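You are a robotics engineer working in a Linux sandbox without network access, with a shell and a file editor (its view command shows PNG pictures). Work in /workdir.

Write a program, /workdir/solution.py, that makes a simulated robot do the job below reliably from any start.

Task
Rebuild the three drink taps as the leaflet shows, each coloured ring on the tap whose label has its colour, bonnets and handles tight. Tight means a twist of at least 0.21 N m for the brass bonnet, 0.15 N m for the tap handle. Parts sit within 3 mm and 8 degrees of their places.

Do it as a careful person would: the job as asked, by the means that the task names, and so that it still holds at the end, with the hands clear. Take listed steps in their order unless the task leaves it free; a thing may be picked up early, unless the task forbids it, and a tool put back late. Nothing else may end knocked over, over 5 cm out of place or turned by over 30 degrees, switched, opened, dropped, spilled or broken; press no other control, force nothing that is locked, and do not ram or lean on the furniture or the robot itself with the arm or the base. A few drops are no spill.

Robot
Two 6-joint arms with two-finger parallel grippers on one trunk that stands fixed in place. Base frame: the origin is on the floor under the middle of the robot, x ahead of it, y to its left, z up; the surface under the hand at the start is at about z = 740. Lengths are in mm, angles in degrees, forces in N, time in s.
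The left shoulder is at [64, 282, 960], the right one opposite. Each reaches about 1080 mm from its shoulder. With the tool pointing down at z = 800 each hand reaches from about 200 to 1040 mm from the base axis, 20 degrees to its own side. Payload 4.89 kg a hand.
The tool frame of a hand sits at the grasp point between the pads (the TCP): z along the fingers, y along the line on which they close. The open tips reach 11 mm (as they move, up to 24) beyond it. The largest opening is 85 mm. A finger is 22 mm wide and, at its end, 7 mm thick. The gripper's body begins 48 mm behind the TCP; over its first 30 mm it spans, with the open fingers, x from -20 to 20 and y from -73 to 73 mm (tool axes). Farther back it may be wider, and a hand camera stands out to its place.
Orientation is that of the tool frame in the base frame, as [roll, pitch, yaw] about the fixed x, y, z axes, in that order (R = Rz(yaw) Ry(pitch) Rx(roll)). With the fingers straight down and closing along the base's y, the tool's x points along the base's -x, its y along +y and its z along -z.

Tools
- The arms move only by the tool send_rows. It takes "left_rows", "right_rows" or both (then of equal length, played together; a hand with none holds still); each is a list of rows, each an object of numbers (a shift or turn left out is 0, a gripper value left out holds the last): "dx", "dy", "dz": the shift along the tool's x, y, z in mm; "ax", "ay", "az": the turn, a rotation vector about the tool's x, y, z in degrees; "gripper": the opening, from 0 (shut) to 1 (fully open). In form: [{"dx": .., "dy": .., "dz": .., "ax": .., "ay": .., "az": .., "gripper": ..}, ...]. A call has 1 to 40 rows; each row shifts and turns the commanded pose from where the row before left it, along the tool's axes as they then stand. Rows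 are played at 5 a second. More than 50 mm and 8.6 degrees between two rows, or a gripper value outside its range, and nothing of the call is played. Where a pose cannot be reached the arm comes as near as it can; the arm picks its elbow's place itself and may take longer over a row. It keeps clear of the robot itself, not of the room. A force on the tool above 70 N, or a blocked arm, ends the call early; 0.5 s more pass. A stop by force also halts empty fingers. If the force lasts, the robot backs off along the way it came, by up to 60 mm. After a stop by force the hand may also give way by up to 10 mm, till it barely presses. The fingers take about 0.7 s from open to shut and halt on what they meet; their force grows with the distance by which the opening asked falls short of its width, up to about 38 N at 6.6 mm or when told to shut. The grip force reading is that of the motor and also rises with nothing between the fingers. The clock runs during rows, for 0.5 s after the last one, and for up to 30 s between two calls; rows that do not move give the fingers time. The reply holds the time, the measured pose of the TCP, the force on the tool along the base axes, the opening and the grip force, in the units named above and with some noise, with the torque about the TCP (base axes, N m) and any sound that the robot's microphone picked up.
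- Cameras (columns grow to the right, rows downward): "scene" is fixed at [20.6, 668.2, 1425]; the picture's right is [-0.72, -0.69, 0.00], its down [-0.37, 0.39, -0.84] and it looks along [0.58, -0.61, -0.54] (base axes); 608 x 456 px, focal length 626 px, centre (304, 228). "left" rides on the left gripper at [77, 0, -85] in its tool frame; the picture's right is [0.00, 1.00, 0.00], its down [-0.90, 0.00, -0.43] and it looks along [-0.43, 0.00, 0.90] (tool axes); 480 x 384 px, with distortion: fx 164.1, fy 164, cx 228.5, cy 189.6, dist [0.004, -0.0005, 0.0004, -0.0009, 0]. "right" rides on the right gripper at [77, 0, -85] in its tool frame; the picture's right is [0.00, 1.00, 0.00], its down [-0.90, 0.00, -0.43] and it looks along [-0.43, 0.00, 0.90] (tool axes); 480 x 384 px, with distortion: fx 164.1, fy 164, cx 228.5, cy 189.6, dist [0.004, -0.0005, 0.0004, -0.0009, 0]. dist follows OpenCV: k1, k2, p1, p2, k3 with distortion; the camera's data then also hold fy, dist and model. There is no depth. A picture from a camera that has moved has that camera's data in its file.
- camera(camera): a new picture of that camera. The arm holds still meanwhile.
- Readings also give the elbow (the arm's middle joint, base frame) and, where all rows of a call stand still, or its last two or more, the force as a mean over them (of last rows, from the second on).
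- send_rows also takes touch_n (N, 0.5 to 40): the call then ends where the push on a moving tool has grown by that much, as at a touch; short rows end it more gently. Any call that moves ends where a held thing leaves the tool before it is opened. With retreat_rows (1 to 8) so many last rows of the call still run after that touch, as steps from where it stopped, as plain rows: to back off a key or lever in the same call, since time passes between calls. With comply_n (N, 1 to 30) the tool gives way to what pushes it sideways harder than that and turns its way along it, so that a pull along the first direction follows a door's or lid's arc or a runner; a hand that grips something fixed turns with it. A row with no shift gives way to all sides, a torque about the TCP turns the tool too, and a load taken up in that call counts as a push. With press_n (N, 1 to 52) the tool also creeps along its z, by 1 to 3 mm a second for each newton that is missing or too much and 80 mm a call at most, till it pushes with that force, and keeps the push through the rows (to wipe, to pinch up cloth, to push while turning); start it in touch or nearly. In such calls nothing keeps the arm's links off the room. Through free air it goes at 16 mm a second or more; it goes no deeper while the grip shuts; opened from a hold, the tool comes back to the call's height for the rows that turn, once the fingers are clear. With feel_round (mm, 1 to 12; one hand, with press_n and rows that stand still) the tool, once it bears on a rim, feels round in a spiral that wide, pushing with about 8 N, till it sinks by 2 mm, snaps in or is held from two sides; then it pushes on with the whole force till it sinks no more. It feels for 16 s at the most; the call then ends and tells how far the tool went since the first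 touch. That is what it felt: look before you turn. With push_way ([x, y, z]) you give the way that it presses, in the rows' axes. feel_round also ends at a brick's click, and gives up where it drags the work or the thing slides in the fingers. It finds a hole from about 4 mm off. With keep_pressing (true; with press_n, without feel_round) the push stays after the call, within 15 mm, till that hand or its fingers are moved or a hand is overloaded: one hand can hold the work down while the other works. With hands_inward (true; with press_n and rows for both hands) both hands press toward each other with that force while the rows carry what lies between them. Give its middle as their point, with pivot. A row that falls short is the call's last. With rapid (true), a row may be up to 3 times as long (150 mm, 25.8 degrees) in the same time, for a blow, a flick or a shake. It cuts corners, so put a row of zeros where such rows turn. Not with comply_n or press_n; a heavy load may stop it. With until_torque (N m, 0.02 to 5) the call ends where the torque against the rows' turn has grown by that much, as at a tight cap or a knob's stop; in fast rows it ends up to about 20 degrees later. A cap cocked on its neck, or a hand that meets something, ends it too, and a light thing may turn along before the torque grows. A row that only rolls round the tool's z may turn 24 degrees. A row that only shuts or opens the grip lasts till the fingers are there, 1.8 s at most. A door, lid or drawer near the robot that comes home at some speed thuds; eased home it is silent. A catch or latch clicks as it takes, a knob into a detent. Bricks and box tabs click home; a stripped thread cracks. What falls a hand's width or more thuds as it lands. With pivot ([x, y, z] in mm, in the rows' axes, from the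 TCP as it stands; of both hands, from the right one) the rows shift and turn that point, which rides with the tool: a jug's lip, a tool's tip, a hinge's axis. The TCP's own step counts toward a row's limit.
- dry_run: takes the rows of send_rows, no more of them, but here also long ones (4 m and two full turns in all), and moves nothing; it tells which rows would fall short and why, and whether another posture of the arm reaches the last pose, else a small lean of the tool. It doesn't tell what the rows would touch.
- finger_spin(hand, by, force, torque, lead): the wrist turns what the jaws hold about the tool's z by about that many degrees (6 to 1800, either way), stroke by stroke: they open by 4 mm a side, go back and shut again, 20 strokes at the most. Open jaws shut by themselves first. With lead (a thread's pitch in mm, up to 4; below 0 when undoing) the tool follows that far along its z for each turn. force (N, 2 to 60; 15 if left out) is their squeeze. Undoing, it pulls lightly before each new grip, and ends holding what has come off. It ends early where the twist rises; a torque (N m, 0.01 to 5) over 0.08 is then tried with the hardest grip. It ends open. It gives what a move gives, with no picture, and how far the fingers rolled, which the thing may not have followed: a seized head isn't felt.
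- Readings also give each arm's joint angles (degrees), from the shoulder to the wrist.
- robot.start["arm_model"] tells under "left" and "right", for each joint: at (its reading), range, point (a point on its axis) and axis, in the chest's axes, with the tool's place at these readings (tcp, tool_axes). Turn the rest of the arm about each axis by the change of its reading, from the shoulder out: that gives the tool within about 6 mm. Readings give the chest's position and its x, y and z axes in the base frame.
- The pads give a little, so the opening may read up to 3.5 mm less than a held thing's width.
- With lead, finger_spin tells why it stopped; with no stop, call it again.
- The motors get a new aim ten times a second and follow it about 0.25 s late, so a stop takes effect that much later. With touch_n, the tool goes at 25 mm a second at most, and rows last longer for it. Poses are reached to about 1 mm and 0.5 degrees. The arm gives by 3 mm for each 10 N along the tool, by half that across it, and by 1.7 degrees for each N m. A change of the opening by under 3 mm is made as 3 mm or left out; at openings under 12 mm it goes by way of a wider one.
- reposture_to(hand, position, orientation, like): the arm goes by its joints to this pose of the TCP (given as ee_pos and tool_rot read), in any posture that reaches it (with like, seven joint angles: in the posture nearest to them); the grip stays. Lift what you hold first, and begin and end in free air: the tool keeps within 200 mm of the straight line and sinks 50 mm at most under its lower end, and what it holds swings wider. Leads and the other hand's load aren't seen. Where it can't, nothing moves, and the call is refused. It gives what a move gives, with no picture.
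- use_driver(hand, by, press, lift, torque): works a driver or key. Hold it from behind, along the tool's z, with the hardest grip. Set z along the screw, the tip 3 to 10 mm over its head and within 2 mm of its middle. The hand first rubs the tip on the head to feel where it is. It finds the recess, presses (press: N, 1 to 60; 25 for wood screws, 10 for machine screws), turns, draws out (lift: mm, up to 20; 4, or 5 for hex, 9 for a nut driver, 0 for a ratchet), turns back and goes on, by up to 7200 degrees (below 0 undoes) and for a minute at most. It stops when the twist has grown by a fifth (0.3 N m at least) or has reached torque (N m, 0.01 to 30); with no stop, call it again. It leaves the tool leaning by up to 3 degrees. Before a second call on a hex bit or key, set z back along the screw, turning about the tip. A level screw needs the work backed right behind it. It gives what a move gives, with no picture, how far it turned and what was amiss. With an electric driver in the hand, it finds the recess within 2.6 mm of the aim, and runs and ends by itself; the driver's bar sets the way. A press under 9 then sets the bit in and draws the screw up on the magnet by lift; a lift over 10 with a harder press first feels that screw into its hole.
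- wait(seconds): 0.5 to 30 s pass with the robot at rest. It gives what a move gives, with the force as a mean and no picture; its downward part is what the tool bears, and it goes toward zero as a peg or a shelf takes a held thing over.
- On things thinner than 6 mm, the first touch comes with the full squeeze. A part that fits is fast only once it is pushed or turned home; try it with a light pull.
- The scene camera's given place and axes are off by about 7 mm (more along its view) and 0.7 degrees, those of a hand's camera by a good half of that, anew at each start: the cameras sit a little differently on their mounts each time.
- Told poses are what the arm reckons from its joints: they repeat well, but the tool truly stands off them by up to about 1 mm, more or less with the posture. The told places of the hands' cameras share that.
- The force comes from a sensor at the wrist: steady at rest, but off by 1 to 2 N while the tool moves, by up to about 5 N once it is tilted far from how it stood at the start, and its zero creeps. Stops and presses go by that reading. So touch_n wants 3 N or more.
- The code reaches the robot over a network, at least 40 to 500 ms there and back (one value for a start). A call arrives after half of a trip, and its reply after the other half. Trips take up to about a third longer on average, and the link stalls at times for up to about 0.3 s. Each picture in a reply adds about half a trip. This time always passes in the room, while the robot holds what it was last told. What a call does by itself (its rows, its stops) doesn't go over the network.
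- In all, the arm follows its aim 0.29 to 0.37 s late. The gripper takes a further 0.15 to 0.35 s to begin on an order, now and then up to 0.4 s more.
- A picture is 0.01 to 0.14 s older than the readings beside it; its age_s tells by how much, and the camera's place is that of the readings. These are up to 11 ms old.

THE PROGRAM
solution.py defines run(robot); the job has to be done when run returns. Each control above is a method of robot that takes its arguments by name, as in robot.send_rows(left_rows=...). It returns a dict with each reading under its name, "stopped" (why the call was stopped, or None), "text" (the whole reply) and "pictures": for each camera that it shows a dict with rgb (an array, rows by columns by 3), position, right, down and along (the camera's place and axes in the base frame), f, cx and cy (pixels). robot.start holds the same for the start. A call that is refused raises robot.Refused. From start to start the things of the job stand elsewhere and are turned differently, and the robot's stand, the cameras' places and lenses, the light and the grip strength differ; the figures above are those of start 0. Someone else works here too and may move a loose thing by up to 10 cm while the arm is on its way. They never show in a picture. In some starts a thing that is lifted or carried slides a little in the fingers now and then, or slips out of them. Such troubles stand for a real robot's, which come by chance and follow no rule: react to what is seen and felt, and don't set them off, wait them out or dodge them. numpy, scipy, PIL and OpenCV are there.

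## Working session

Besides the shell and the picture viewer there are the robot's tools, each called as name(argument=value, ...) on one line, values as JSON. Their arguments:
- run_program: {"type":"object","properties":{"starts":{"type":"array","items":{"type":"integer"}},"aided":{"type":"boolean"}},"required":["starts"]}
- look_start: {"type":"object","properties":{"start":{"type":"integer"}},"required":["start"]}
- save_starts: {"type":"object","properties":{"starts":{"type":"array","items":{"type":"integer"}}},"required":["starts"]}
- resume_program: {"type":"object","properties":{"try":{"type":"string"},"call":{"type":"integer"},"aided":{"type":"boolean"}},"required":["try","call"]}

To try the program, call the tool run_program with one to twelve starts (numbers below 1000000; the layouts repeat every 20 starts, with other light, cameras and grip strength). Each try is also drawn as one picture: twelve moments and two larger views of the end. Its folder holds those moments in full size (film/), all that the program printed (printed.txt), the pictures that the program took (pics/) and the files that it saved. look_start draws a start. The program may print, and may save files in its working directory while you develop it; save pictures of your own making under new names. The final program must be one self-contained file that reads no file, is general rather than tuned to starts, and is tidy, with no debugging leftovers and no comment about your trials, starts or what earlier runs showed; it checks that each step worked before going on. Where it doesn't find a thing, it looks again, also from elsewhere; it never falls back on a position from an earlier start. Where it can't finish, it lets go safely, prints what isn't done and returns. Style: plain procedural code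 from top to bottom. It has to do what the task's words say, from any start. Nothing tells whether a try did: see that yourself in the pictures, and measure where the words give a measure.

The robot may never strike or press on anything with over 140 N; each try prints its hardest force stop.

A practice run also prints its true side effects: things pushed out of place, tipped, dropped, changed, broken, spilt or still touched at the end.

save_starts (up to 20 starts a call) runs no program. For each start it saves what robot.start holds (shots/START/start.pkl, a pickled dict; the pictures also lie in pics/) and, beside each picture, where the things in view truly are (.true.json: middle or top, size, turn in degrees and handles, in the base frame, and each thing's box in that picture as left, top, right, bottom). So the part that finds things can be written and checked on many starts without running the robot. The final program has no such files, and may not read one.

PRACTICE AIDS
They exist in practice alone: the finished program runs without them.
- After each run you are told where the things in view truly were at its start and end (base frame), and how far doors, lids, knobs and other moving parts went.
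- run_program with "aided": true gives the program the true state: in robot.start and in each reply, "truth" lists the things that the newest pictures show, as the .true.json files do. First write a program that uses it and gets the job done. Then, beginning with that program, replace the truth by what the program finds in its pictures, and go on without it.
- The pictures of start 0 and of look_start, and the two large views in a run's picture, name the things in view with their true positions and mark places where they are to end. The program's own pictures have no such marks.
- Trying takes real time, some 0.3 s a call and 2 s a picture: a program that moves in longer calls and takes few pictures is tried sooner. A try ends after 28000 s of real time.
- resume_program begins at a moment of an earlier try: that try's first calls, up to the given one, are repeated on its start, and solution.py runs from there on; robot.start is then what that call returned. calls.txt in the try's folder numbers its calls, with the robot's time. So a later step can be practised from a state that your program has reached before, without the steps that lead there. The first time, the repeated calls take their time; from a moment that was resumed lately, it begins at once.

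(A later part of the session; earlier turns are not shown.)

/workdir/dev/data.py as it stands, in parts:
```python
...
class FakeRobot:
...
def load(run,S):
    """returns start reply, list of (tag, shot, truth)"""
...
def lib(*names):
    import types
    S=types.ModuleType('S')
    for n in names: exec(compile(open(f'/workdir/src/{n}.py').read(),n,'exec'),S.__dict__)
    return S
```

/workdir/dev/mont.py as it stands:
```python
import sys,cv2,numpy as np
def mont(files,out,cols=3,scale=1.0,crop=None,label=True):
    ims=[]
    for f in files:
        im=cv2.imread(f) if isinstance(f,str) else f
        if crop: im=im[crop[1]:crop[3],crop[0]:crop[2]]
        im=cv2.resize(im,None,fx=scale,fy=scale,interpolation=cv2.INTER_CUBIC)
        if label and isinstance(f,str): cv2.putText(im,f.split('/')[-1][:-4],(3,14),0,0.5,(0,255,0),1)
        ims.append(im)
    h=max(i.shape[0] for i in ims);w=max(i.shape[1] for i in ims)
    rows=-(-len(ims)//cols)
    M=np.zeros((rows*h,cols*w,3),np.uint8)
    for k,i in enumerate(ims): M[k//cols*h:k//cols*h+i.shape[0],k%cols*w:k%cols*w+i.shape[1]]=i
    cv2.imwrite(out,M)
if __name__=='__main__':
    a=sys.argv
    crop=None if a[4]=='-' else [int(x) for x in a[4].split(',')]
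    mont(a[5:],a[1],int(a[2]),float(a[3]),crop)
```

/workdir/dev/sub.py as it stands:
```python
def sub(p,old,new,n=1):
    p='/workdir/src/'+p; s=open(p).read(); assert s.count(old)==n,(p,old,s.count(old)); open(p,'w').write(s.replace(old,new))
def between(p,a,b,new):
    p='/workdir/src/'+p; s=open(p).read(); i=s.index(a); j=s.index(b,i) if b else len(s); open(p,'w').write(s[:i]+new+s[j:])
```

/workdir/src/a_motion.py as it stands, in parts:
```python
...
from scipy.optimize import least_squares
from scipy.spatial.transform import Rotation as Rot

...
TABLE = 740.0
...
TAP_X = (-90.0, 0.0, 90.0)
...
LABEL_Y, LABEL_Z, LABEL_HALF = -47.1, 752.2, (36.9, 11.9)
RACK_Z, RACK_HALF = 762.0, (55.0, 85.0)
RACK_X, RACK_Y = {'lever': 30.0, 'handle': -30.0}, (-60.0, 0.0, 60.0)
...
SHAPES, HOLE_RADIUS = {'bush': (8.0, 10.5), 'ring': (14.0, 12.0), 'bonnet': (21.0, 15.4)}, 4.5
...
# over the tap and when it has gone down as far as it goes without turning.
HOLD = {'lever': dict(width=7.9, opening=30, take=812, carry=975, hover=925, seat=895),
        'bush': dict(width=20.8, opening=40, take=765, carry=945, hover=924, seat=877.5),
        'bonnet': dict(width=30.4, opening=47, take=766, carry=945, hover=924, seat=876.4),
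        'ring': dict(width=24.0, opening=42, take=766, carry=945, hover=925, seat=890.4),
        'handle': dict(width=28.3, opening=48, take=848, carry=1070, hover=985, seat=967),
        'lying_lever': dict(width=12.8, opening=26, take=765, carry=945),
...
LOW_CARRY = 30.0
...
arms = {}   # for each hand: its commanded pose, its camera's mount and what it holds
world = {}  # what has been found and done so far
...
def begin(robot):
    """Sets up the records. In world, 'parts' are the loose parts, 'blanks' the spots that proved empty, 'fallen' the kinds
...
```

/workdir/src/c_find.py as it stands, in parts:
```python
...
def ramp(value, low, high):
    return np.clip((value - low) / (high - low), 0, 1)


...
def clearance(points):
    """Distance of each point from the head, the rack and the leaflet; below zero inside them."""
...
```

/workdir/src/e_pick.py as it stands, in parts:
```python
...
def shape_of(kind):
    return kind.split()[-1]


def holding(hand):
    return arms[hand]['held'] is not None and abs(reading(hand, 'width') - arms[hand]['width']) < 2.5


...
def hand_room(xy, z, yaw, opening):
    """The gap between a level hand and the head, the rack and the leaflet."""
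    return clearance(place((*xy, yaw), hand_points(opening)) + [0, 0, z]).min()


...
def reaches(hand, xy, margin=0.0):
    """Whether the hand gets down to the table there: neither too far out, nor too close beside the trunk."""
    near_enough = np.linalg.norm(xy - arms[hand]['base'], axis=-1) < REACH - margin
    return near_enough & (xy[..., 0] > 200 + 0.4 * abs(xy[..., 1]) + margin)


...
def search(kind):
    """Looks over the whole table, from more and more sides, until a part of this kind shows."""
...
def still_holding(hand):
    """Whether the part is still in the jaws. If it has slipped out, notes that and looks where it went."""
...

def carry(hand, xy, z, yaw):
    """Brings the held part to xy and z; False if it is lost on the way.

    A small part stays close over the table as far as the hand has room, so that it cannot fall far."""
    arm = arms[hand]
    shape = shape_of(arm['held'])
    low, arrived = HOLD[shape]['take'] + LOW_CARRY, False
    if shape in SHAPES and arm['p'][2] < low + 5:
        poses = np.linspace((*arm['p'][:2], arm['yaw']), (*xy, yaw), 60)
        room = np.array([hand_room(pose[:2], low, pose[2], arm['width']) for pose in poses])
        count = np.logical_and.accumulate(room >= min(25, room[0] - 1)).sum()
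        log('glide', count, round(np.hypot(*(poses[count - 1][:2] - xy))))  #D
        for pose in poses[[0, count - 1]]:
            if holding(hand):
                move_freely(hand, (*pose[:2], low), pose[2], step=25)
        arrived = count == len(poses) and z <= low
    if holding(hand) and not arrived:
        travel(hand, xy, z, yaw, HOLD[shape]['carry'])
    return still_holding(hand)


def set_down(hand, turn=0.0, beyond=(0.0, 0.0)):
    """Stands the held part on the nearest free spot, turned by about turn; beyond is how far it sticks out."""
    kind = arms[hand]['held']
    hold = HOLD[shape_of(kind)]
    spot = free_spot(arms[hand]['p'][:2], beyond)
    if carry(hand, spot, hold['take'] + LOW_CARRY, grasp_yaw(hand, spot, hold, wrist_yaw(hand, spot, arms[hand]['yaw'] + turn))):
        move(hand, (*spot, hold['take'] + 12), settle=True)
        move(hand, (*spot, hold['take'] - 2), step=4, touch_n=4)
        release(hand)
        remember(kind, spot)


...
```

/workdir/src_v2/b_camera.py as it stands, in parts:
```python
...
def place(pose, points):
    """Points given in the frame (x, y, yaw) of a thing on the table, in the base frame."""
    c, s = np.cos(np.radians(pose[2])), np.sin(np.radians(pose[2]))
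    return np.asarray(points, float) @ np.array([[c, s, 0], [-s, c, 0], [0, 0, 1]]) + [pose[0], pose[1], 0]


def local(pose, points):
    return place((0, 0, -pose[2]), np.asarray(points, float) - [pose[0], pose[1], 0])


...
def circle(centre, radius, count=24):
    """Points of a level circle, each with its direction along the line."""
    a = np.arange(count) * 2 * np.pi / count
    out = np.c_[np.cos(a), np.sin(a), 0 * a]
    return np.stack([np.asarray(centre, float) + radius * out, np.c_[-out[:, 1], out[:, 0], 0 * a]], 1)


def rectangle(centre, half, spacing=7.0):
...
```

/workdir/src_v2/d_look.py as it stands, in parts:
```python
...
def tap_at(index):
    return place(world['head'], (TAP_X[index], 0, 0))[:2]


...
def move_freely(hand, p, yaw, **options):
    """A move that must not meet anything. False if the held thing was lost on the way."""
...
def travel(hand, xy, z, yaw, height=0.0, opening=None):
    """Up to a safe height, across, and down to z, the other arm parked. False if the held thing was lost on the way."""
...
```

View /workdir/v/t1.png

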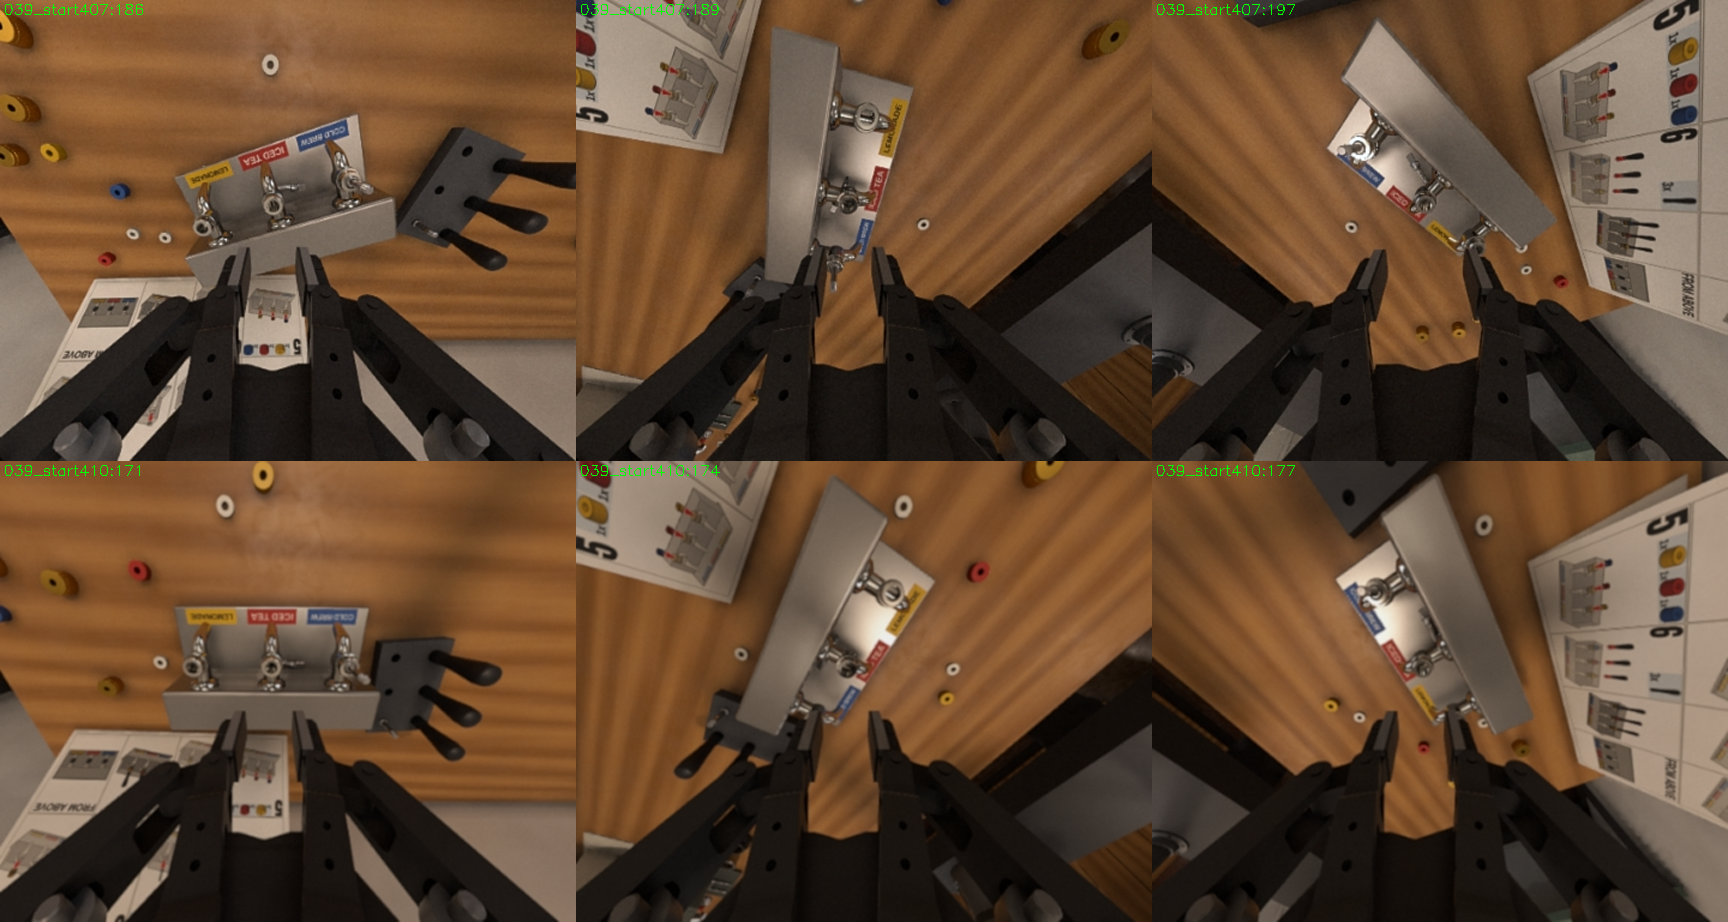

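```bash
cd /workdir/dev && cat data.py | head -40; grep -l LOST ../runs/*/log.txt | xargs grep -L forced | xargs grep -L TIP | xargs grep LOST | cut -c9-170
```

```text
import pickle,glob,sys,json
sys.path.insert(0,'/workdir/dev')
import numpy as np,cv2
from mont import mont
class FakeRobot:
    def __init__(s,start): s.start=start
def unpack(r):
    r=dict(r)
    if r.get('pictures'): r['pictures']={k:dict(v,rgb=cv2.imdecode(v['rgb'],1) if v['rgb'].ndim<3 else v['rgb']) for k,v in r['pictures'].items()}
    return r
def load(run,S):
    """returns start reply, list of (tag, shot, truth)"""
    log=pickle.load(open(run+'/log.pkl','rb'))
    rb=FakeRobot(unpack(log[0][2])); S.begin(rb); out=[]; tag=None
    for n,kw,r in log[1:]:
        if n=='note': tag=kw[0]; continue
        if n=='camera':
            r=unpack(r); rb.camera=lambda camera,r=r: r
            if kw['camera']=='scene': out.append((tag,r['pictures']['scene'],r.get('truth'))); continue
            sh=S.picture(kw['camera']); sh['width']=S.io['reply'][kw['camera']+'_width']; out.append((tag,sh,r.get('truth')))
        else: S.io['reply']=r
    return rb.start,out
RUNS=sorted(glob.glob('/workdir/runs/01[89]_start*'),key=lambda s:s[-3:])
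def lib(*names):
    import types
    S=types.ModuleType('S')
    for n in names: exec(compile(open(f'/workdir/src/{n}.py').read(),n,'exec'),S.__dict__)
    return S
022_start131/log.txt:[343|432|625s] LOST blue ring [ 648.6 -141.7  945.9] 0.0
028_start209/log.txt:[203|248|320s] LOST bush [ 619.  -139.6  795.2] 0.0
033_start215/log.txt:[223|288|355s] LOST bonnet [ 564.7 -113.5  795.9] 0.0
033_start216/log.txt:[217|275|328s] LOST bonnet [542.3 -12.3 796.6] 0.0
033_start223/log.txt:[396|526|814s] LOST yellow ring [ 579.8 -200.5  832.6] 0.0
035_start228/log.txt:[306|399|552s] LOST bonnet [ 555.6 -139.7  795.9] 0.0
037_start304/log.txt:[304|404|530s] LOST blue ring [ 627.2 -142.2  945. ] 0.0
```

```bash
cd /workdir/runs && head -c 600 036_start309/calls.txt; echo; for s in 304 309 311; do echo == $s; grep -n -i -B4 -A1 "left the" 036_start$s/calls.txt | cut -c1-260 | head -24; done
```

```text
1 3.9 s send_rows
2 5.9 s send_rows
3 6.0 s camera
4 8.5 s send_rows
5 8.6 s camera
6 11.1 s send_rows
7 11.1 s camera
8 13.4 s send_rows
9 13.5 s camera
10 16.0 s send_rows
11 16.1 s camera
12 18.8 s send_rows
13 18.9 s camera
14 23.8 s send_rows
15 23.9 s camera
16 26.2 s send_rows
17 26.3 s camera
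18 28.8 s send_rows
19 28.8 s camera
20 31.3 s send_rows
21 31.4 s camera
22 33.5 s send_rows
23 35.0 s send_rows
24 35.1 s camera
25 36.8 s send_rows
26 38.3 s send_rows
27 39.7 s send_rows
28 39.8 s camera
29 40.7 s send_rows
30 42.5 s send_rows
31 44.0 s send_rows
32 44.1 s camera
33 45.0 s sen
== 304
== 309
== 311
```

```bash
cd /workdir/runs && for s in 304 309 311; do echo == $s; cat 036_start$s/printed.txt | cut -c1-120; awk '{printf "%s:%s%s ", $1,$2,substr($4,1,1)}' 036_start$s/calls.txt | cut -d' ' -f62-170 | cut -c1-1300; echo; done; cd ../dev; cat > q1.py <<'E'
from data import *
for run in ['022_start131','028_start209','033_start215','033_start216','033_start223','035_start228','037_start304']:
    log=pickle.load(open('/workdir/runs/'+run+'/log.pkl','rb'))
    i=[k for k,e in enumerate(log) if e[0]=='note' and e[1][0].startswith('LOST')][0]
    print(run,log[i][1][0])
    calls=[e for e in log[:i] if e[0]=='send_rows'][-5:]
    for n,kw,r in calls:
        h='left' if 'left_rows' in kw else 'right'
        print('   ',h,len(kw[h+'_rows']),r['time_s'],r[h+'_ee_pos'],r[h+'_width'],(r['stopped'] or '')[:70])
E
python q1.py
```

```text
== 304
Stopped: no bush was found. Not done: bush on tap 3, bonnet on tap 1, bonnet on tap 2, bonnet on tap 3, ring on tap 1, r
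62:86.2s 63:87.7s 64:87.8c 65:88.7s 66:90.7s 67:92.2s 68:92.2c 69:93.2s 70:94.9s 71:96.4s 72:96.5c 73:97.5s 74:99.2s 75:100.8s 76:100.8c 77:101.8s 78:103.6s 79:105.1s 80:105.2c 81:106.8s 82:111.3s 83:113.8s 84:113.9c 85:116.0s 86:117.7s 87:117.8c 88:120.1s 89:121.6s 90:123.2s 91:124.5s 92:127.0s 93:128.7s 94:128.8c 95:130.4s 96:133.3s 97:134.6s 98:135.8s 99:136.7s 100:140.0s 101:140.1c 102:141.4s 103:143.3s 104:143.3c 105:145.8s 106:147.3s 107:148.8s 108:150.1s 109:152.2s 110:153.9s 111:154.0c 112:155.6s 113:158.5s 114:160.0s 115:161.1s 116:162.0s 117:165.0s 118:165.0c 119:166.6s 120:168.3s 121:168.4c 122:170.7s 123:172.3s 124:173.8s 125:175.1s 126:177.3s 127:180.0s 128:180.1c 129:181.7s 130:183.1s 131:190.0s 132:191.1s 133:208.4s 134:209.9s 135:211.0s 136:228.3s 137:229.5s 138:231.0s 139:232.1s 140:233.2s 141:234.6s 142:236.5s 143:238.0s 144:240.5s 145:248.2s 146:249.3s 147:266.6s 148:268.1s 149:269.6s 150:286.9s 151:288.4s 152:289.6s 153:291.1s 154:292.6s 155:293.7s 156:295.1s 157:297.0s 158:297.0c 159:298.4s 160:300.1s 161:300.2c 162:302.6s 163:304.1s 164:305.7s 165:307.0s 166:309.2s 167:311.8s 168:311.9c 169:313.1s 170:314.8s

== 309
Stopped: no lever could be taken from the rack. Not done: lever on tap 1, lever on tap 2, lever on tap 3, bush on tap 1,
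62:84.6s 63:86.1s 64:86.1c 65:87.0s 66:88.7s 67:90.1s 68:90.2c 69:91.1s 70:93.0s 71:94.4s 72:94.5c 73:95.4s 74:97.2s 75:98.7s 76:98.8c 77:99.7s 78:101.3s 79:102.8s 80:102.8c 81:104.4s 82:109.8s 83:112.7s 84:112.7c 85:114.6s 86:116.3s 87:116.3c 88:118.7s 89:120.1s 90:121.6s 91:122.8s 92:124.5s 93:125.3s 94:126.8s 95:126.8c 96:130.6s 97:130.7c 98:134.7s 99:134.7c 100:136.0s 101:137.7s 102:137.9c 103:140.2s 104:141.7s 105:142.9s 106:144.4s 107:146.3s 108:146.3c 109:147.6s 110:149.3s 111:149.4c 112:151.7s 113:152.9s 114:154.2s 115:155.6s 116:157.5s 117:157.6c 118:158.9s 119:160.5s 120:160.6c 121:162.9s 122:164.2s 123:165.4s 124:166.9s 125:168.7s 126:168.8c 127:170.1s 128:171.7s 129:171.8c 130:174.1s 131:175.6s 132:177.0s 133:178.5s 134:180.3s 135:180.4c 136:181.7s 137:183.3s 138:183.4c 139:185.7s 140:187.2s 141:188.4s 142:190.1s 143:192.9s 

== 311
Stopped: no lever could be taken from the rack. Not done: lever on tap 2, lever on tap 3, bush on tap 1, bush on tap 2, 
62:92.1s 63:93.0s 64:93.2c 65:94.3s 66:95.5s 67:96.4s 68:96.6c 69:97.8s 70:100.6s 71:102.2s 72:102.3c 73:103.4s 74:105.4s 75:107.0s 76:107.1c 77:108.2s 78:110.2s 79:111.2s 80:111.3c 81:112.6s 82:118.7s 83:121.4s 84:121.6c 85:123.7s 86:125.5s 87:125.7c 88:128.1s 89:129.7s 90:131.3s 91:132.7s 92:134.4s 93:136.1s 94:136.3c 95:138.0s 96:140.9s 97:142.3s 98:143.5s 99:144.6s 100:147.2s 101:147.3c 102:149.7s 103:152.3s 104:152.5c 105:155.0s 106:156.6s 107:158.1s 108:159.5s 109:161.7s 110:162.7s 111:164.3s 112:164.4c 113:168.4s 114:168.6c 115:172.9s 116:173.2c 117:175.5s 118:178.1s 119:178.4c 120:180.9s 121:182.5s 122:184.0s 123:185.6s 124:187.6s 125:187.8c 126:189.2s 127:191.0s 128:191.2c 129:193.7s 130:195.3s 131:196.7s 132:198.2s 133:200.2s 134:200.4c 135:201.9s 136:203.6s 137:203.8c 138:206.3s 139:207.9s 140:209.3s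 141:210.8s 142:212.8s 143:213.0c 144:214.4s 145:216.2s 146:216.4c 147:218.9s 148:220.5s 149:222.1s 150:223.7s 151:225.6s 152:225.8c 153:227.3s 154:229.1s 155:229.2c 156:231.7s 157:233.1s 158:234.6s 159:236.4s 160:239.2s 

022_start131 LOST blue ring [ 648.6 -141.7  945.9] 0.0
    left 4 619.2 [647.5, -145.9, 786.1] 42.0 
    left 5 621.1 [648.0, -145.5, 766.4] 42.0 
    left 1 622.8 [647.9, -145.5, 766.4] 23.1 
    left 4 624.7 [648.0, -145.6, 945.2] 16.0 
    left 8 625.4 [648.6, -141.7, 945.9] 0.0 stopped in row 1 (left hand): the held thing left the tool; the comman
028_start209 LOST bush [ 619.  -139.6  795.2] 0.0
    left 4 314.5 [620.9, -165.0, 785.7] 40.0 
    left 5 316.2 [621.0, -164.4, 765.0] 40.0 
    left 1 317.8 [621.0, -164.5, 765.3] 20.5 
    left 2 318.9 [621.1, -164.5, 794.6] 20.5 
    left 2 320.0 [619.0, -139.6, 795.2] 0.0 stopped in row 2 (left hand): the held thing left the tool; the comman
033_start215 LOST bonnet [ 564.7 -113.5  795.9] 0.0
    left 6 347.8 [559.8, -113.7, 803.1] 47.7 
    left 4 349.5 [563.3, -113.9, 786.6] 47.7 
    left 5 351.3 [564.7, -113.4, 766.2] 47.7 
    left 1 353.2 [564.6, -113.5, 766.3] 30.9 
    left 2 354.6 [564.7, -113.5, 795.9] 0.0 stopped in row 2 (left hand): the held thing left the tool; the comman
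033_start216 LOST bonnet [542.3 -12.3 796.6] 0.0
    left 6 322.2 [541.6, -11.9, 802.3] 47.6 
    left 4 323.9 [542.1, -11.8, 785.8] 47.6 
    left 4 325.3 [542.4, -12.2, 765.7] 47.6 
    left 1 326.8 [542.3, -12.2, 765.7] 30.4 
    left 2 328.1 [542.3, -12.3, 796.6] 0.0 stopped in row 2 (left hand): the held thing left the tool; the comman
033_start223 LOST yellow ring [ 579.8 -200.5  832.6] 0.0
    right 2 807.4 [689.6, -282.5, 796.1] 23.5 
    right 6 809.7 [582.4, -201.8, 796.6] 23.5 
    right 4 811.4 [581.4, -201.9, 945.6] 23.5 
    right 1 812.6 [579.8, -200.4, 945.7] 23.5 
    right 7 814.1 [579.8, -200.5, 832.6] 0.0 stopped in row 4 (right hand): the held thing left the tool; the comma
035_start228 LOST bonnet [ 555.6 -139.7  795.9] 0.0
    left 4 545.0 [514.1, -249.3, 785.8] 47.3 
    left 4 546.6 [513.1, -250.3, 765.2] 47.3 
    left 1 548.5 [513.3, -250.4, 765.4] 30.3 
    left 2 549.7 [513.9, -250.4, 795.4] 30.3 
    left 8 551.5 [555.6, -139.7, 795.9] 0.0 stopped in row 5 (left hand): the held thing left the tool; the comman
037_start304 LOST blue ring [ 627.2 -142.2  945. ] 0.0
    left 5 524.4 [638.5, -166.9, 766.2] 42.0 
    left 1 525.9 [638.5, -166.9, 766.3] 23.1 
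    left 2 527.1 [638.4, -166.7, 795.8] 23.1 
    left 2 528.2 [627.4, -143.0, 796.2] 23.1 
    left 4 529.7 [627.2, -142.2, 945.0] 0.0 stopped in row 4 (left hand): the held thing left the tool; the comman
```

```bash
cd /workdir/dev && cat > q2.py <<'E'
from data import *
import re
S=lib('a_motion','b_camera')
seen={}
for d in sorted(glob.glob('/workdir/runs/03[0-5]_start*'))+sorted(glob.glob('/workdir/runs/02[2-9]_start*')):
    n=int(d.split('start')[1])%20
    if n in seen: continue
    try: t=open(d+'/log.txt').read()
    except: continue
    m=re.search(r'\] calibrated \[(.*?)\]',t); p=re.search(r'\] parts .*?\[\] \[(.*?)\] (.*)',t); lf=re.findall(r"'leaflet': \(\[(.*?)\]",t)
    if not(m and p and lf): continue
    head=np.array(m[1].split(),float); rack=np.array(p[1].split(),float); lf=np.array(lf[-1].split(','),float)
    parts=np.array([x.split(',') for x in re.findall(r'\(\[(.*?)\]\)',p[2])],float)
    seen[n]=(head,rack,lf,parts)
import matplotlib
matplotlib.use('Agg')
E
cat > q2b.py <<'E'
exec(open('q2.py').read().split('import matplotlib')[0])
pickle.dump(seen,open('/workdir/v/layouts.pkl','wb'))
ims=[]
for n in sorted(seen):
    head,rack,lf,parts=seen[n]; im=np.full((300,380,3),255,np.uint8)
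    def px(p): p=np.atleast_2d(p); return np.int32(np.c_[190-p[:,1]*0.33+15,300-(p[:,0]-200)*0.36])
    for name,lo,hi in S.BLOCKS:
        pose=dict(head=head,rack=rack,leaflet=lf)[name]
        if name=='leaflet': hi=(60,)+hi[1:]
        cv2.polylines(im,[px(S.place(pose,[(lo[0],lo[1],0),(hi[0],lo[1],0),(hi[0],hi[1],0),(lo[0],hi[1],0)]))],True,(0,0,255) if hi[2]==810 else (0,0,0))
    for p in parts: cv2.circle(im,tuple(map(int,px(p)[0])),4,(200,0,0),-1)
    cv2.putText(im,str(n),(3,14),0,0.5,(0,128,0),1); cv2.rectangle(im,(0,0),(379,299),(200,200,200)); ims.append(im)
mont(ims,'/workdir/v/t2.png',5); print(sorted(seen))
E
python q2b.py
```

```text
[7, 8, 10, 11, 12, 13, 14]
```

View /workdir/v/t2.png

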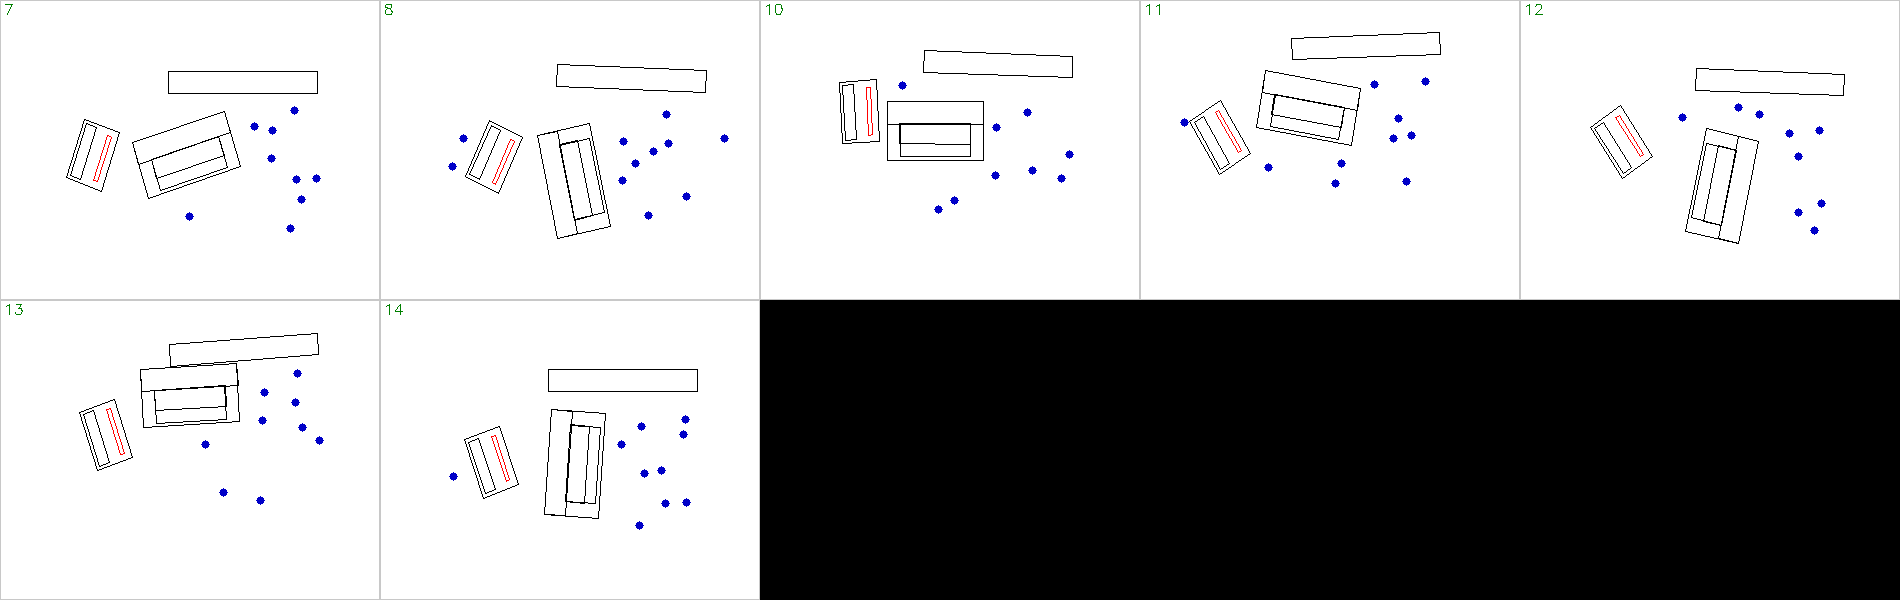

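```bash
cd /workdir/dev && cat > q3.py <<'E'
from data import *
run,a,b=sys.argv[1],int(sys.argv[2]),int(sys.argv[3])
log=pickle.load(open(glob.glob('/workdir/runs/'+run+'*')[0]+'/log.pkl','rb'))
for i,(n,kw,r) in enumerate(log):
    if a<=i<=b:
        if n=='note': print(i,'#',kw[0][:150]); continue
        h='left' if 'left_rows' in kw or kw.get('camera')=='left' else 'right'
        if n=='camera': print(i,'cam',[(t['centre'],t['yaw'],t['tilt']) for t in r.get('truth') or [] if t['name']=='tap lever']); continue
        print(i,h[0],len(kw.get(h+'_rows',[])),{k:v for k,v in kw.items() if 'rows' not in k},r['time_s'],r[h+'_ee_pos'],r[h+'_tool_rot'][2],r[h+'_width'],r[h+'_contact_force'],r[h+'_moment'],(r['stopped'] or '')[:60])
E
python q3.py 039_start408 198 226; grep calibrated ../runs/039_start408/log.txt | head -1
```

```text
198 l 14 {'rapid': True} 289.8 [486.9, 66.7, 1201.1] 66.2 29.9 [-0.2, -0.3, -0.2] [0.05, -0.04, 0.01] 
199 l 11 {'touch_n': 6} 293.0 [487.0, 66.7, 1150.4] 65.8 29.9 [-0.5, -0.9, 0.0] [0.14, -0.07, 0.02] 
200 l 1 {} 294.8 [487.0, 66.7, 1150.5] 65.8 8.1 [-0.1, -0.7, 0.3] [0.06, -0.06, 0.01] 
201 # ODD handed [-0.12  0.19  0.24] 8.1 [-0.1, -0.7, 0.3]
202 r 1 {} 296.3 [479.6, 50.0, 1100.0] 64.1 26.5 [2.3, -0.6, -2.4] [0.4, -0.14, 0.42] 
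203 r 20 {'rapid': True} 299.7 [360.7, -442.6, 1100.6] 155.6 26.5 [0.2, 1.1, 0.7] [-0.13, 0.08, -0.02] 
204 l 5 {'rapid': True} 301.6 [534.5, 16.4, 974.4] 12.4 8.1 [-0.7, -0.1, 0.0] [0.02, -0.11, 0.01] 
205 l 5 {} 303.6 [534.6, 16.0, 924.9] 12.4 8.1 [-0.7, -0.6, 0.3] [0.1, -0.1, 0.01] 
206 cam [([448.0, -4.0, 861.0], -169.0, 2), ([534.0, 16.0, 891.0], 135.0, 0), ([639.0, 223.0, 777.0], -115.0, 0)]
207 # head 1 0.88 [-0.38  0.14]
208 l 4 {} 305.8 [534.7, 16.0, 921.7] 12.4 8.1 [-0.3, 0.1, 0.4] [-0.01, -0.04, 0.01] 
209 l 11 {'touch_n': 4} 308.3 [534.3, 16.2, 905.5] 12.4 8.1 [-0.2, -0.3, 0.8] [0.02, -0.06, 0.02] stopped in row 8 (left hand): the force on the tool changed 
210 # lowered [-0.43  0.37 10.5 ] [-0.2, -0.3, 0.8] stopped in row 8 (left hand): the force 
211 l 1 {} 309.8 [534.2, 16.2, 905.5] 12.4 30.4 [-0.2, 0.0, 0.4] [0.0, -0.03, 0.02] 
212 l 21 {'rapid': True} 314.9 [534.7, 16.0, 900.3] -40.0 30.4 [-0.7, -0.4, -0.6] [0.07, -0.11, 0.01] 
213 l 1 {} 316.7 [534.7, 16.0, 900.2] -40.0 8.1 [-0.5, -0.1, -0.6] [0.01, -0.08, 0.01] 
214 l 40 {'press_n': 3, 'until_torque': 0.05} 320.0 [534.7, 16.3, 899.0] -84.3 8.1 [-0.4, 0.3, -0.3] [-0.02, -0.1, 0.01] stopped in row 11 (left hand): the torque grew by the amount
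215 # ODD slot [-0.03  0.47  4.  ] 291.69349505339164 [-0.02, -0.1, 0.01] stopped in row 11 (left hand): the torque grew by the amount asked; the commanded 
216 l 1 {} 321.8 [534.7, 16.2, 899.0] -84.1 30.4 [-0.5, -0.1, -0.5] [0.02, -0.07, 0.01] 
217 l 2 {} 323.1 [534.4, 16.4, 928.6] -84.1 30.4 [-0.3, -0.5, -0.5] [0.08, -0.05, 0.01] 
218 # ODD OK
219 # == lever 2
220 l 1 {} 324.3 [534.4, 16.4, 959.8] -84.1 30.4 [-0.5, -0.1, -0.3] [0.03, -0.07, 0.0] 
221 l 11 {} 327.4 [629.3, 345.8, 959.6] -115.4 30.4 [0.4, -0.1, -0.4] [0.02, 0.05, 0.01] 
222 cam [([448.0, -4.0, 861.0], -169.0, 2), ([537.0, 13.0, 869.0], 97.0, 10), ([639.0, 223.0, 777.0], -115.0, 0)]
223 # rack [597.13 275.8  245.07] 0.81
224 l 3 {} 329.5 [638.8, 223.0, 934.7] -114.9 30.4 [-0.1, -1.0, -0.4] [0.15, 0.01, 0.02] 
225 l 5 {} 331.5 [638.8, 222.9, 849.5] -114.9 30.4 [-0.6, -0.3, -0.3] [0.06, -0.08, 0.01] 
226 cam [([448.0, -4.0, 861.0], -169.0, 2), ([537.0, 13.0, 869.0], 97.0, 10), ([639.0, 223.0, 777.0], -115.0, 0)]
[44|46|68s] calibrated [534.73  15.83  12.38] 0.783068783068783 [-0.17 -0.09 -0.11  1.37 -1.06 -5.57]
```

```bash
cd /workdir && cp -r src src_v3 && cd dev && grep -hE "\] (parts|calibrated|rough)" ../runs/033_start215/log.txt | cut -c1-420; ls ../runs | cut -c1-3 | uniq -c | tail -20 | tr '\n' ' '
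```

```text
[13|14|19s] rough {'head': ([595.,  75., 267.]), 'rack': ([615., 335., 104.]), 'leaflet': ([735., -10.,  -2.])}
[44|46|59s] calibrated [594.53  70.38 267.36] 0.8040865384615384 [-0.29  0.33 -0.27 -4.74 -3.09  1.76]
[44|47|59s] parts ('blue', 'red', 'yellow') [(-0.31518003), (-0.18871067)] [615. 335. 284.] [('bush', ([ 372., -120.])), ('bush', ([498.,  50.])), ('bush', ([ 502., -123.])), ('yellow ring', ([ 427., -162.])), ('bonnet', ([412.,  20.])), ('bonnet', ([ 475., -341.])), ('bonnet', ([ 565., -114.])), ('stray', ([595., 475.])), ('red ring', ([ 640., -180.])), ('blue ring', ([ 661., -372.]))]
      4 020       1 021      12 022       1 023       1 024       1 025      12 026       2 027       6 028       4 029       4 030       3 031       1 032      12 033       3 034      12 035      12 036       3 037       6 038       4 039 
```

```bash
cd /workdir/dev && sed -i 's/\\\] parts \.\*?\\\[\\\] \\\[(\.\*?)\\\] (\.\*)/\\] parts \\(.*?\\) \\[.*?\\] \\[(.*?)\\] (.*)/' q2.py && grep -n "parts" q2.py | head -2 && python - <<'E'
from sub import *
between('e_pick.py','def carry(hand','def set_down','''def way_round(start, goal):
    """The corners of a short way that keeps off the head and the rack, where a fallen part would be hard to get at."""
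    stops = [stop for stop in place(world['head'], ROUND_HEAD) if clearance(stop) > 30 and reaches(world['working'], stop)]
    stops = np.array([(*goal, TABLE), (*start, TABLE)] + stops)
    spots = np.linspace(stops[:, None], stops, 80)
    cost = np.linalg.norm(stops[:, None] - stops, axis=2) * (1 + 8 * ramp(clearance(spots), 70, 0).mean(0)) + 20
    for tap in map(tap_at, range(3)):
        if min(np.hypot(*(tap - goal)), np.hypot(*(tap - start))) > 20:
            cost += 1e4 * (np.linalg.norm(spots[..., :2] - tap, axis=-1).min(0) < 35)
    onward, way = dijkstra(cost, indices=0, return_predecessors=True)[1], [1]
    while way[-1]:
        way.append(onward[way[-1]])
    return stops[way, :2]


def glide(hand, xy, z, yaw):
    """Moves at the low height z toward xy as far as the hand has room; True if that is all the way."""
    arm = arms[hand]
    poses = np.linspace((*arm['p'][:2], arm['yaw']), (*xy, yaw), 60)
    room = np.array([hand_room(pose[:2], z, pose[2], arm['width']) for pose in poses])
    count = np.logical_and.accumulate(room >= min(20, room[0] - 1)).sum()
    log('glide', count, round(np.hypot(*(poses[count - 1][:2] - xy))))  #D
    for pose in poses[[0, count - 1]]:
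        if holding(hand) and np.linalg.norm((*pose[:2], z) - arm['p']) > 3:
            move_freely(hand, (*pose[:2], z), pose[2], step=25)
    return count == len(poses)


def carry(hand, xy, z, yaw):
    """Brings the held part to xy and z; False if it is lost on the way.

    A small part stays close over the table as far as the hand has room, so that it cannot fall far."""
    arm = arms[hand]
    shape = shape_of(arm['held'])
    low, high = HOLD[shape]['take'] + LOW_CARRY, max(HOLD[shape]['carry'], world['safe'])
    corners = way_round(arm['p'][:2], xy)
    gone = np.cumsum(np.linalg.norm(np.diff(corners, axis=0), axis=1) + 1)
    log('way', local(world['head'], np.c_[corners, corners[:, 0]])[:, :2].round().tolist())  #D
    for corner, share, leg_yaw in zip(corners[1:], gone / gone[-1], arm['yaw'] + (yaw - arm['yaw']) * gone / gone[-1]):
        glided = shape in SHAPES and arm['p'][2] < low + 5 and glide(hand, corner, low, leg_yaw)
        if holding(hand) and not (glided and (share < 1 or z <= low)):
            travel(hand, corner, z if share == 1 else high, leg_yaw, high)
        if not holding(hand):
            break
    return still_holding(hand)


''')
sub('a_motion.py',"from scipy.spatial.transform","from scipy.sparse.csgraph import dijkstra\nfrom scipy.spatial.transform")
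sub('a_motion.py',"RACK_Z, RACK_HALF =","ROUND_HEAD = [(x, y, TABLE) for x in (-230, *TAP_X, 230) for y in (-140, 185)] + [(-230, 0, TABLE), (230, 0, TABLE)]\nRACK_Z, RACK_HALF =")
sub('a_motion.py',"take=812, carry=975","take=812, carry=935")
E
cat > q4.py <<'E'
exec(open('q2.py').read().split('import matplotlib')[0])
S=lib('a_motion','b_camera','c_find','d_look','e_pick')
st=pickle.load(open('/workdir/shots/0/start.pkl','rb')); S.begin(FakeRobot(st)); S.world['working']='left'
import time
ims=[]; tot=np.zeros(4)
for n in sorted(seen):
    head,rack,lf,parts=seen[n]; im=np.full((300,380,3),255,np.uint8); S.world.update(head=head,rack=rack,leaflet=lf)
    def px(p): p=np.atleast_2d(p); return np.int32(np.c_[190-p[:,1]*0.33+15,300-(p[:,0]-200)*0.36])
    for name,lo,hi in S.BLOCKS:
        pose=dict(head=head,rack=rack,leaflet=lf)[name]
        if name=='leaflet': hi=(60,)+hi[1:]
        cv2.polylines(im,[px(S.place(pose,[(lo[0],lo[1],0),(hi[0],lo[1],0),(hi[0],hi[1],0),(lo[0],hi[1],0)]))],True,(0,0,0))
    jobs=[(p,i%3,(200,120,0)) for i,p in enumerate(parts)]+[(S.place(rack,(30,S.RACK_Y[i],0))[:2],i,(0,0,255)) for i in range(3)]
    for p,i,c in jobs:
        t=time.time(); w=S.way_round(p,S.tap_at(i)); t=time.time()-t; cv2.polylines(im,[px(w)],False,c); cv2.circle(im,tuple(map(int,px(p)[0])),3,c,-1)
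        for k,ww in enumerate((w,w[[0,-1]])):
            for a,b in zip(ww,ww[1:]):
                sp=np.linspace((*a,740),(*b,740),100); L=np.hypot(*(a-b)); tot[2*k]+=L; tot[2*k+1]+=L*(S.clearance(sp)<20).mean()
    cv2.putText(im,str(n),(3,14),0,0.5,(0,128,0),1); cv2.rectangle(im,(0,0),(379,299),(200,200,200)); ims.append(im)
mont(ims,'/workdir/v/t2.png',5); print(sorted(seen),tot/len(seen),t)
E
python q4.py
```

```text
10:    m=re.search(r'\] calibrated \[(.*?)\]',t); p=re.search(r'\] parts \(.*?\) \[.*?\] \[(.*?)\] (.*)',t); lf=re.findall(r"'leaflet': \(\[(.*?)\]",t)
13:    parts=np.array([x.split(',') for x in re.findall(r'\(\[(.*?)\]\)',p[2])],float)Traceback (most recent call last):
  File "/workdir/dev/q4.py", line 15, in <module>
    t=time.time(); w=S.way_round(p,S.tap_at(i)); t=time.time()-t; cv2.polylines(im,[px(w)],False,c); cv2.circle(im,tuple(map(int,px(p)[0])),3,c,-1)
                     ~~~~~~~~~~~^^^^^^^^^^^^^^^
  File "e_pick", line 162, in way_round
  File "e_pick", line 57, in reaches
ValueError: operands could not be broadcast together with shapes (3,) (2,) 
```

View /workdir/v/t2.png

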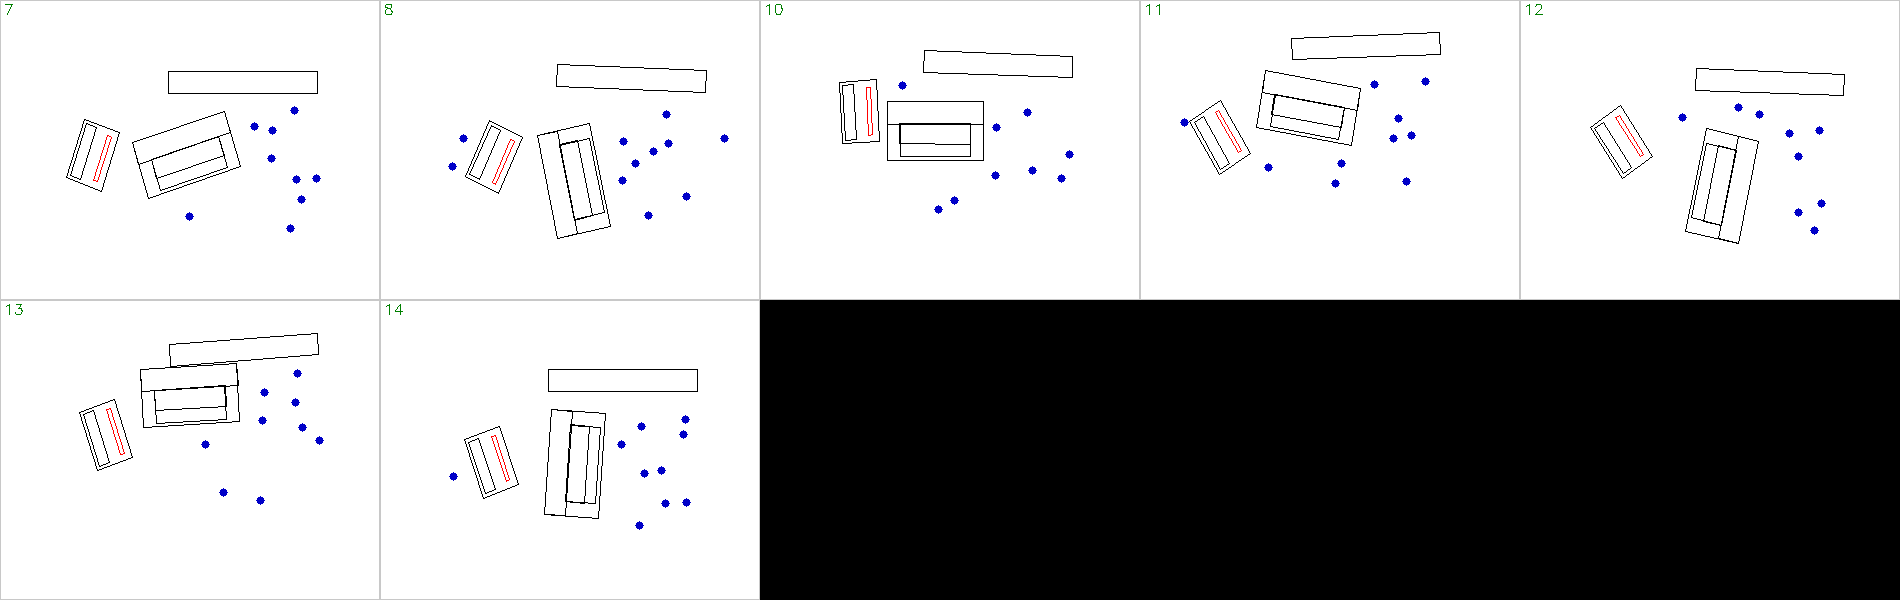

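```bash
cd /workdir/dev && python - <<'E'
from sub import *
sub('e_pick.py',"reaches(world['working'], stop)]","reaches(world['working'], stop[:2])]")
E
python q4.py && python -c "
import cv2; im=cv2.imread('/workdir/v/t2.png'); cv2.imwrite('/workdir/v/t2.png',cv2.resize(im,None,fx=0.8,fy=0.8,interpolation=cv2.INTER_AREA))"
```

```text
[0, 1, 2, 3, 4, 5, 6, 7, 8, 9, 10, 11, 12, 13, 14, 15, 16, 17, 18, 19] [4936.37394485 1382.99062509 3404.74390271 2073.58569957] 0.007043123245239258
```

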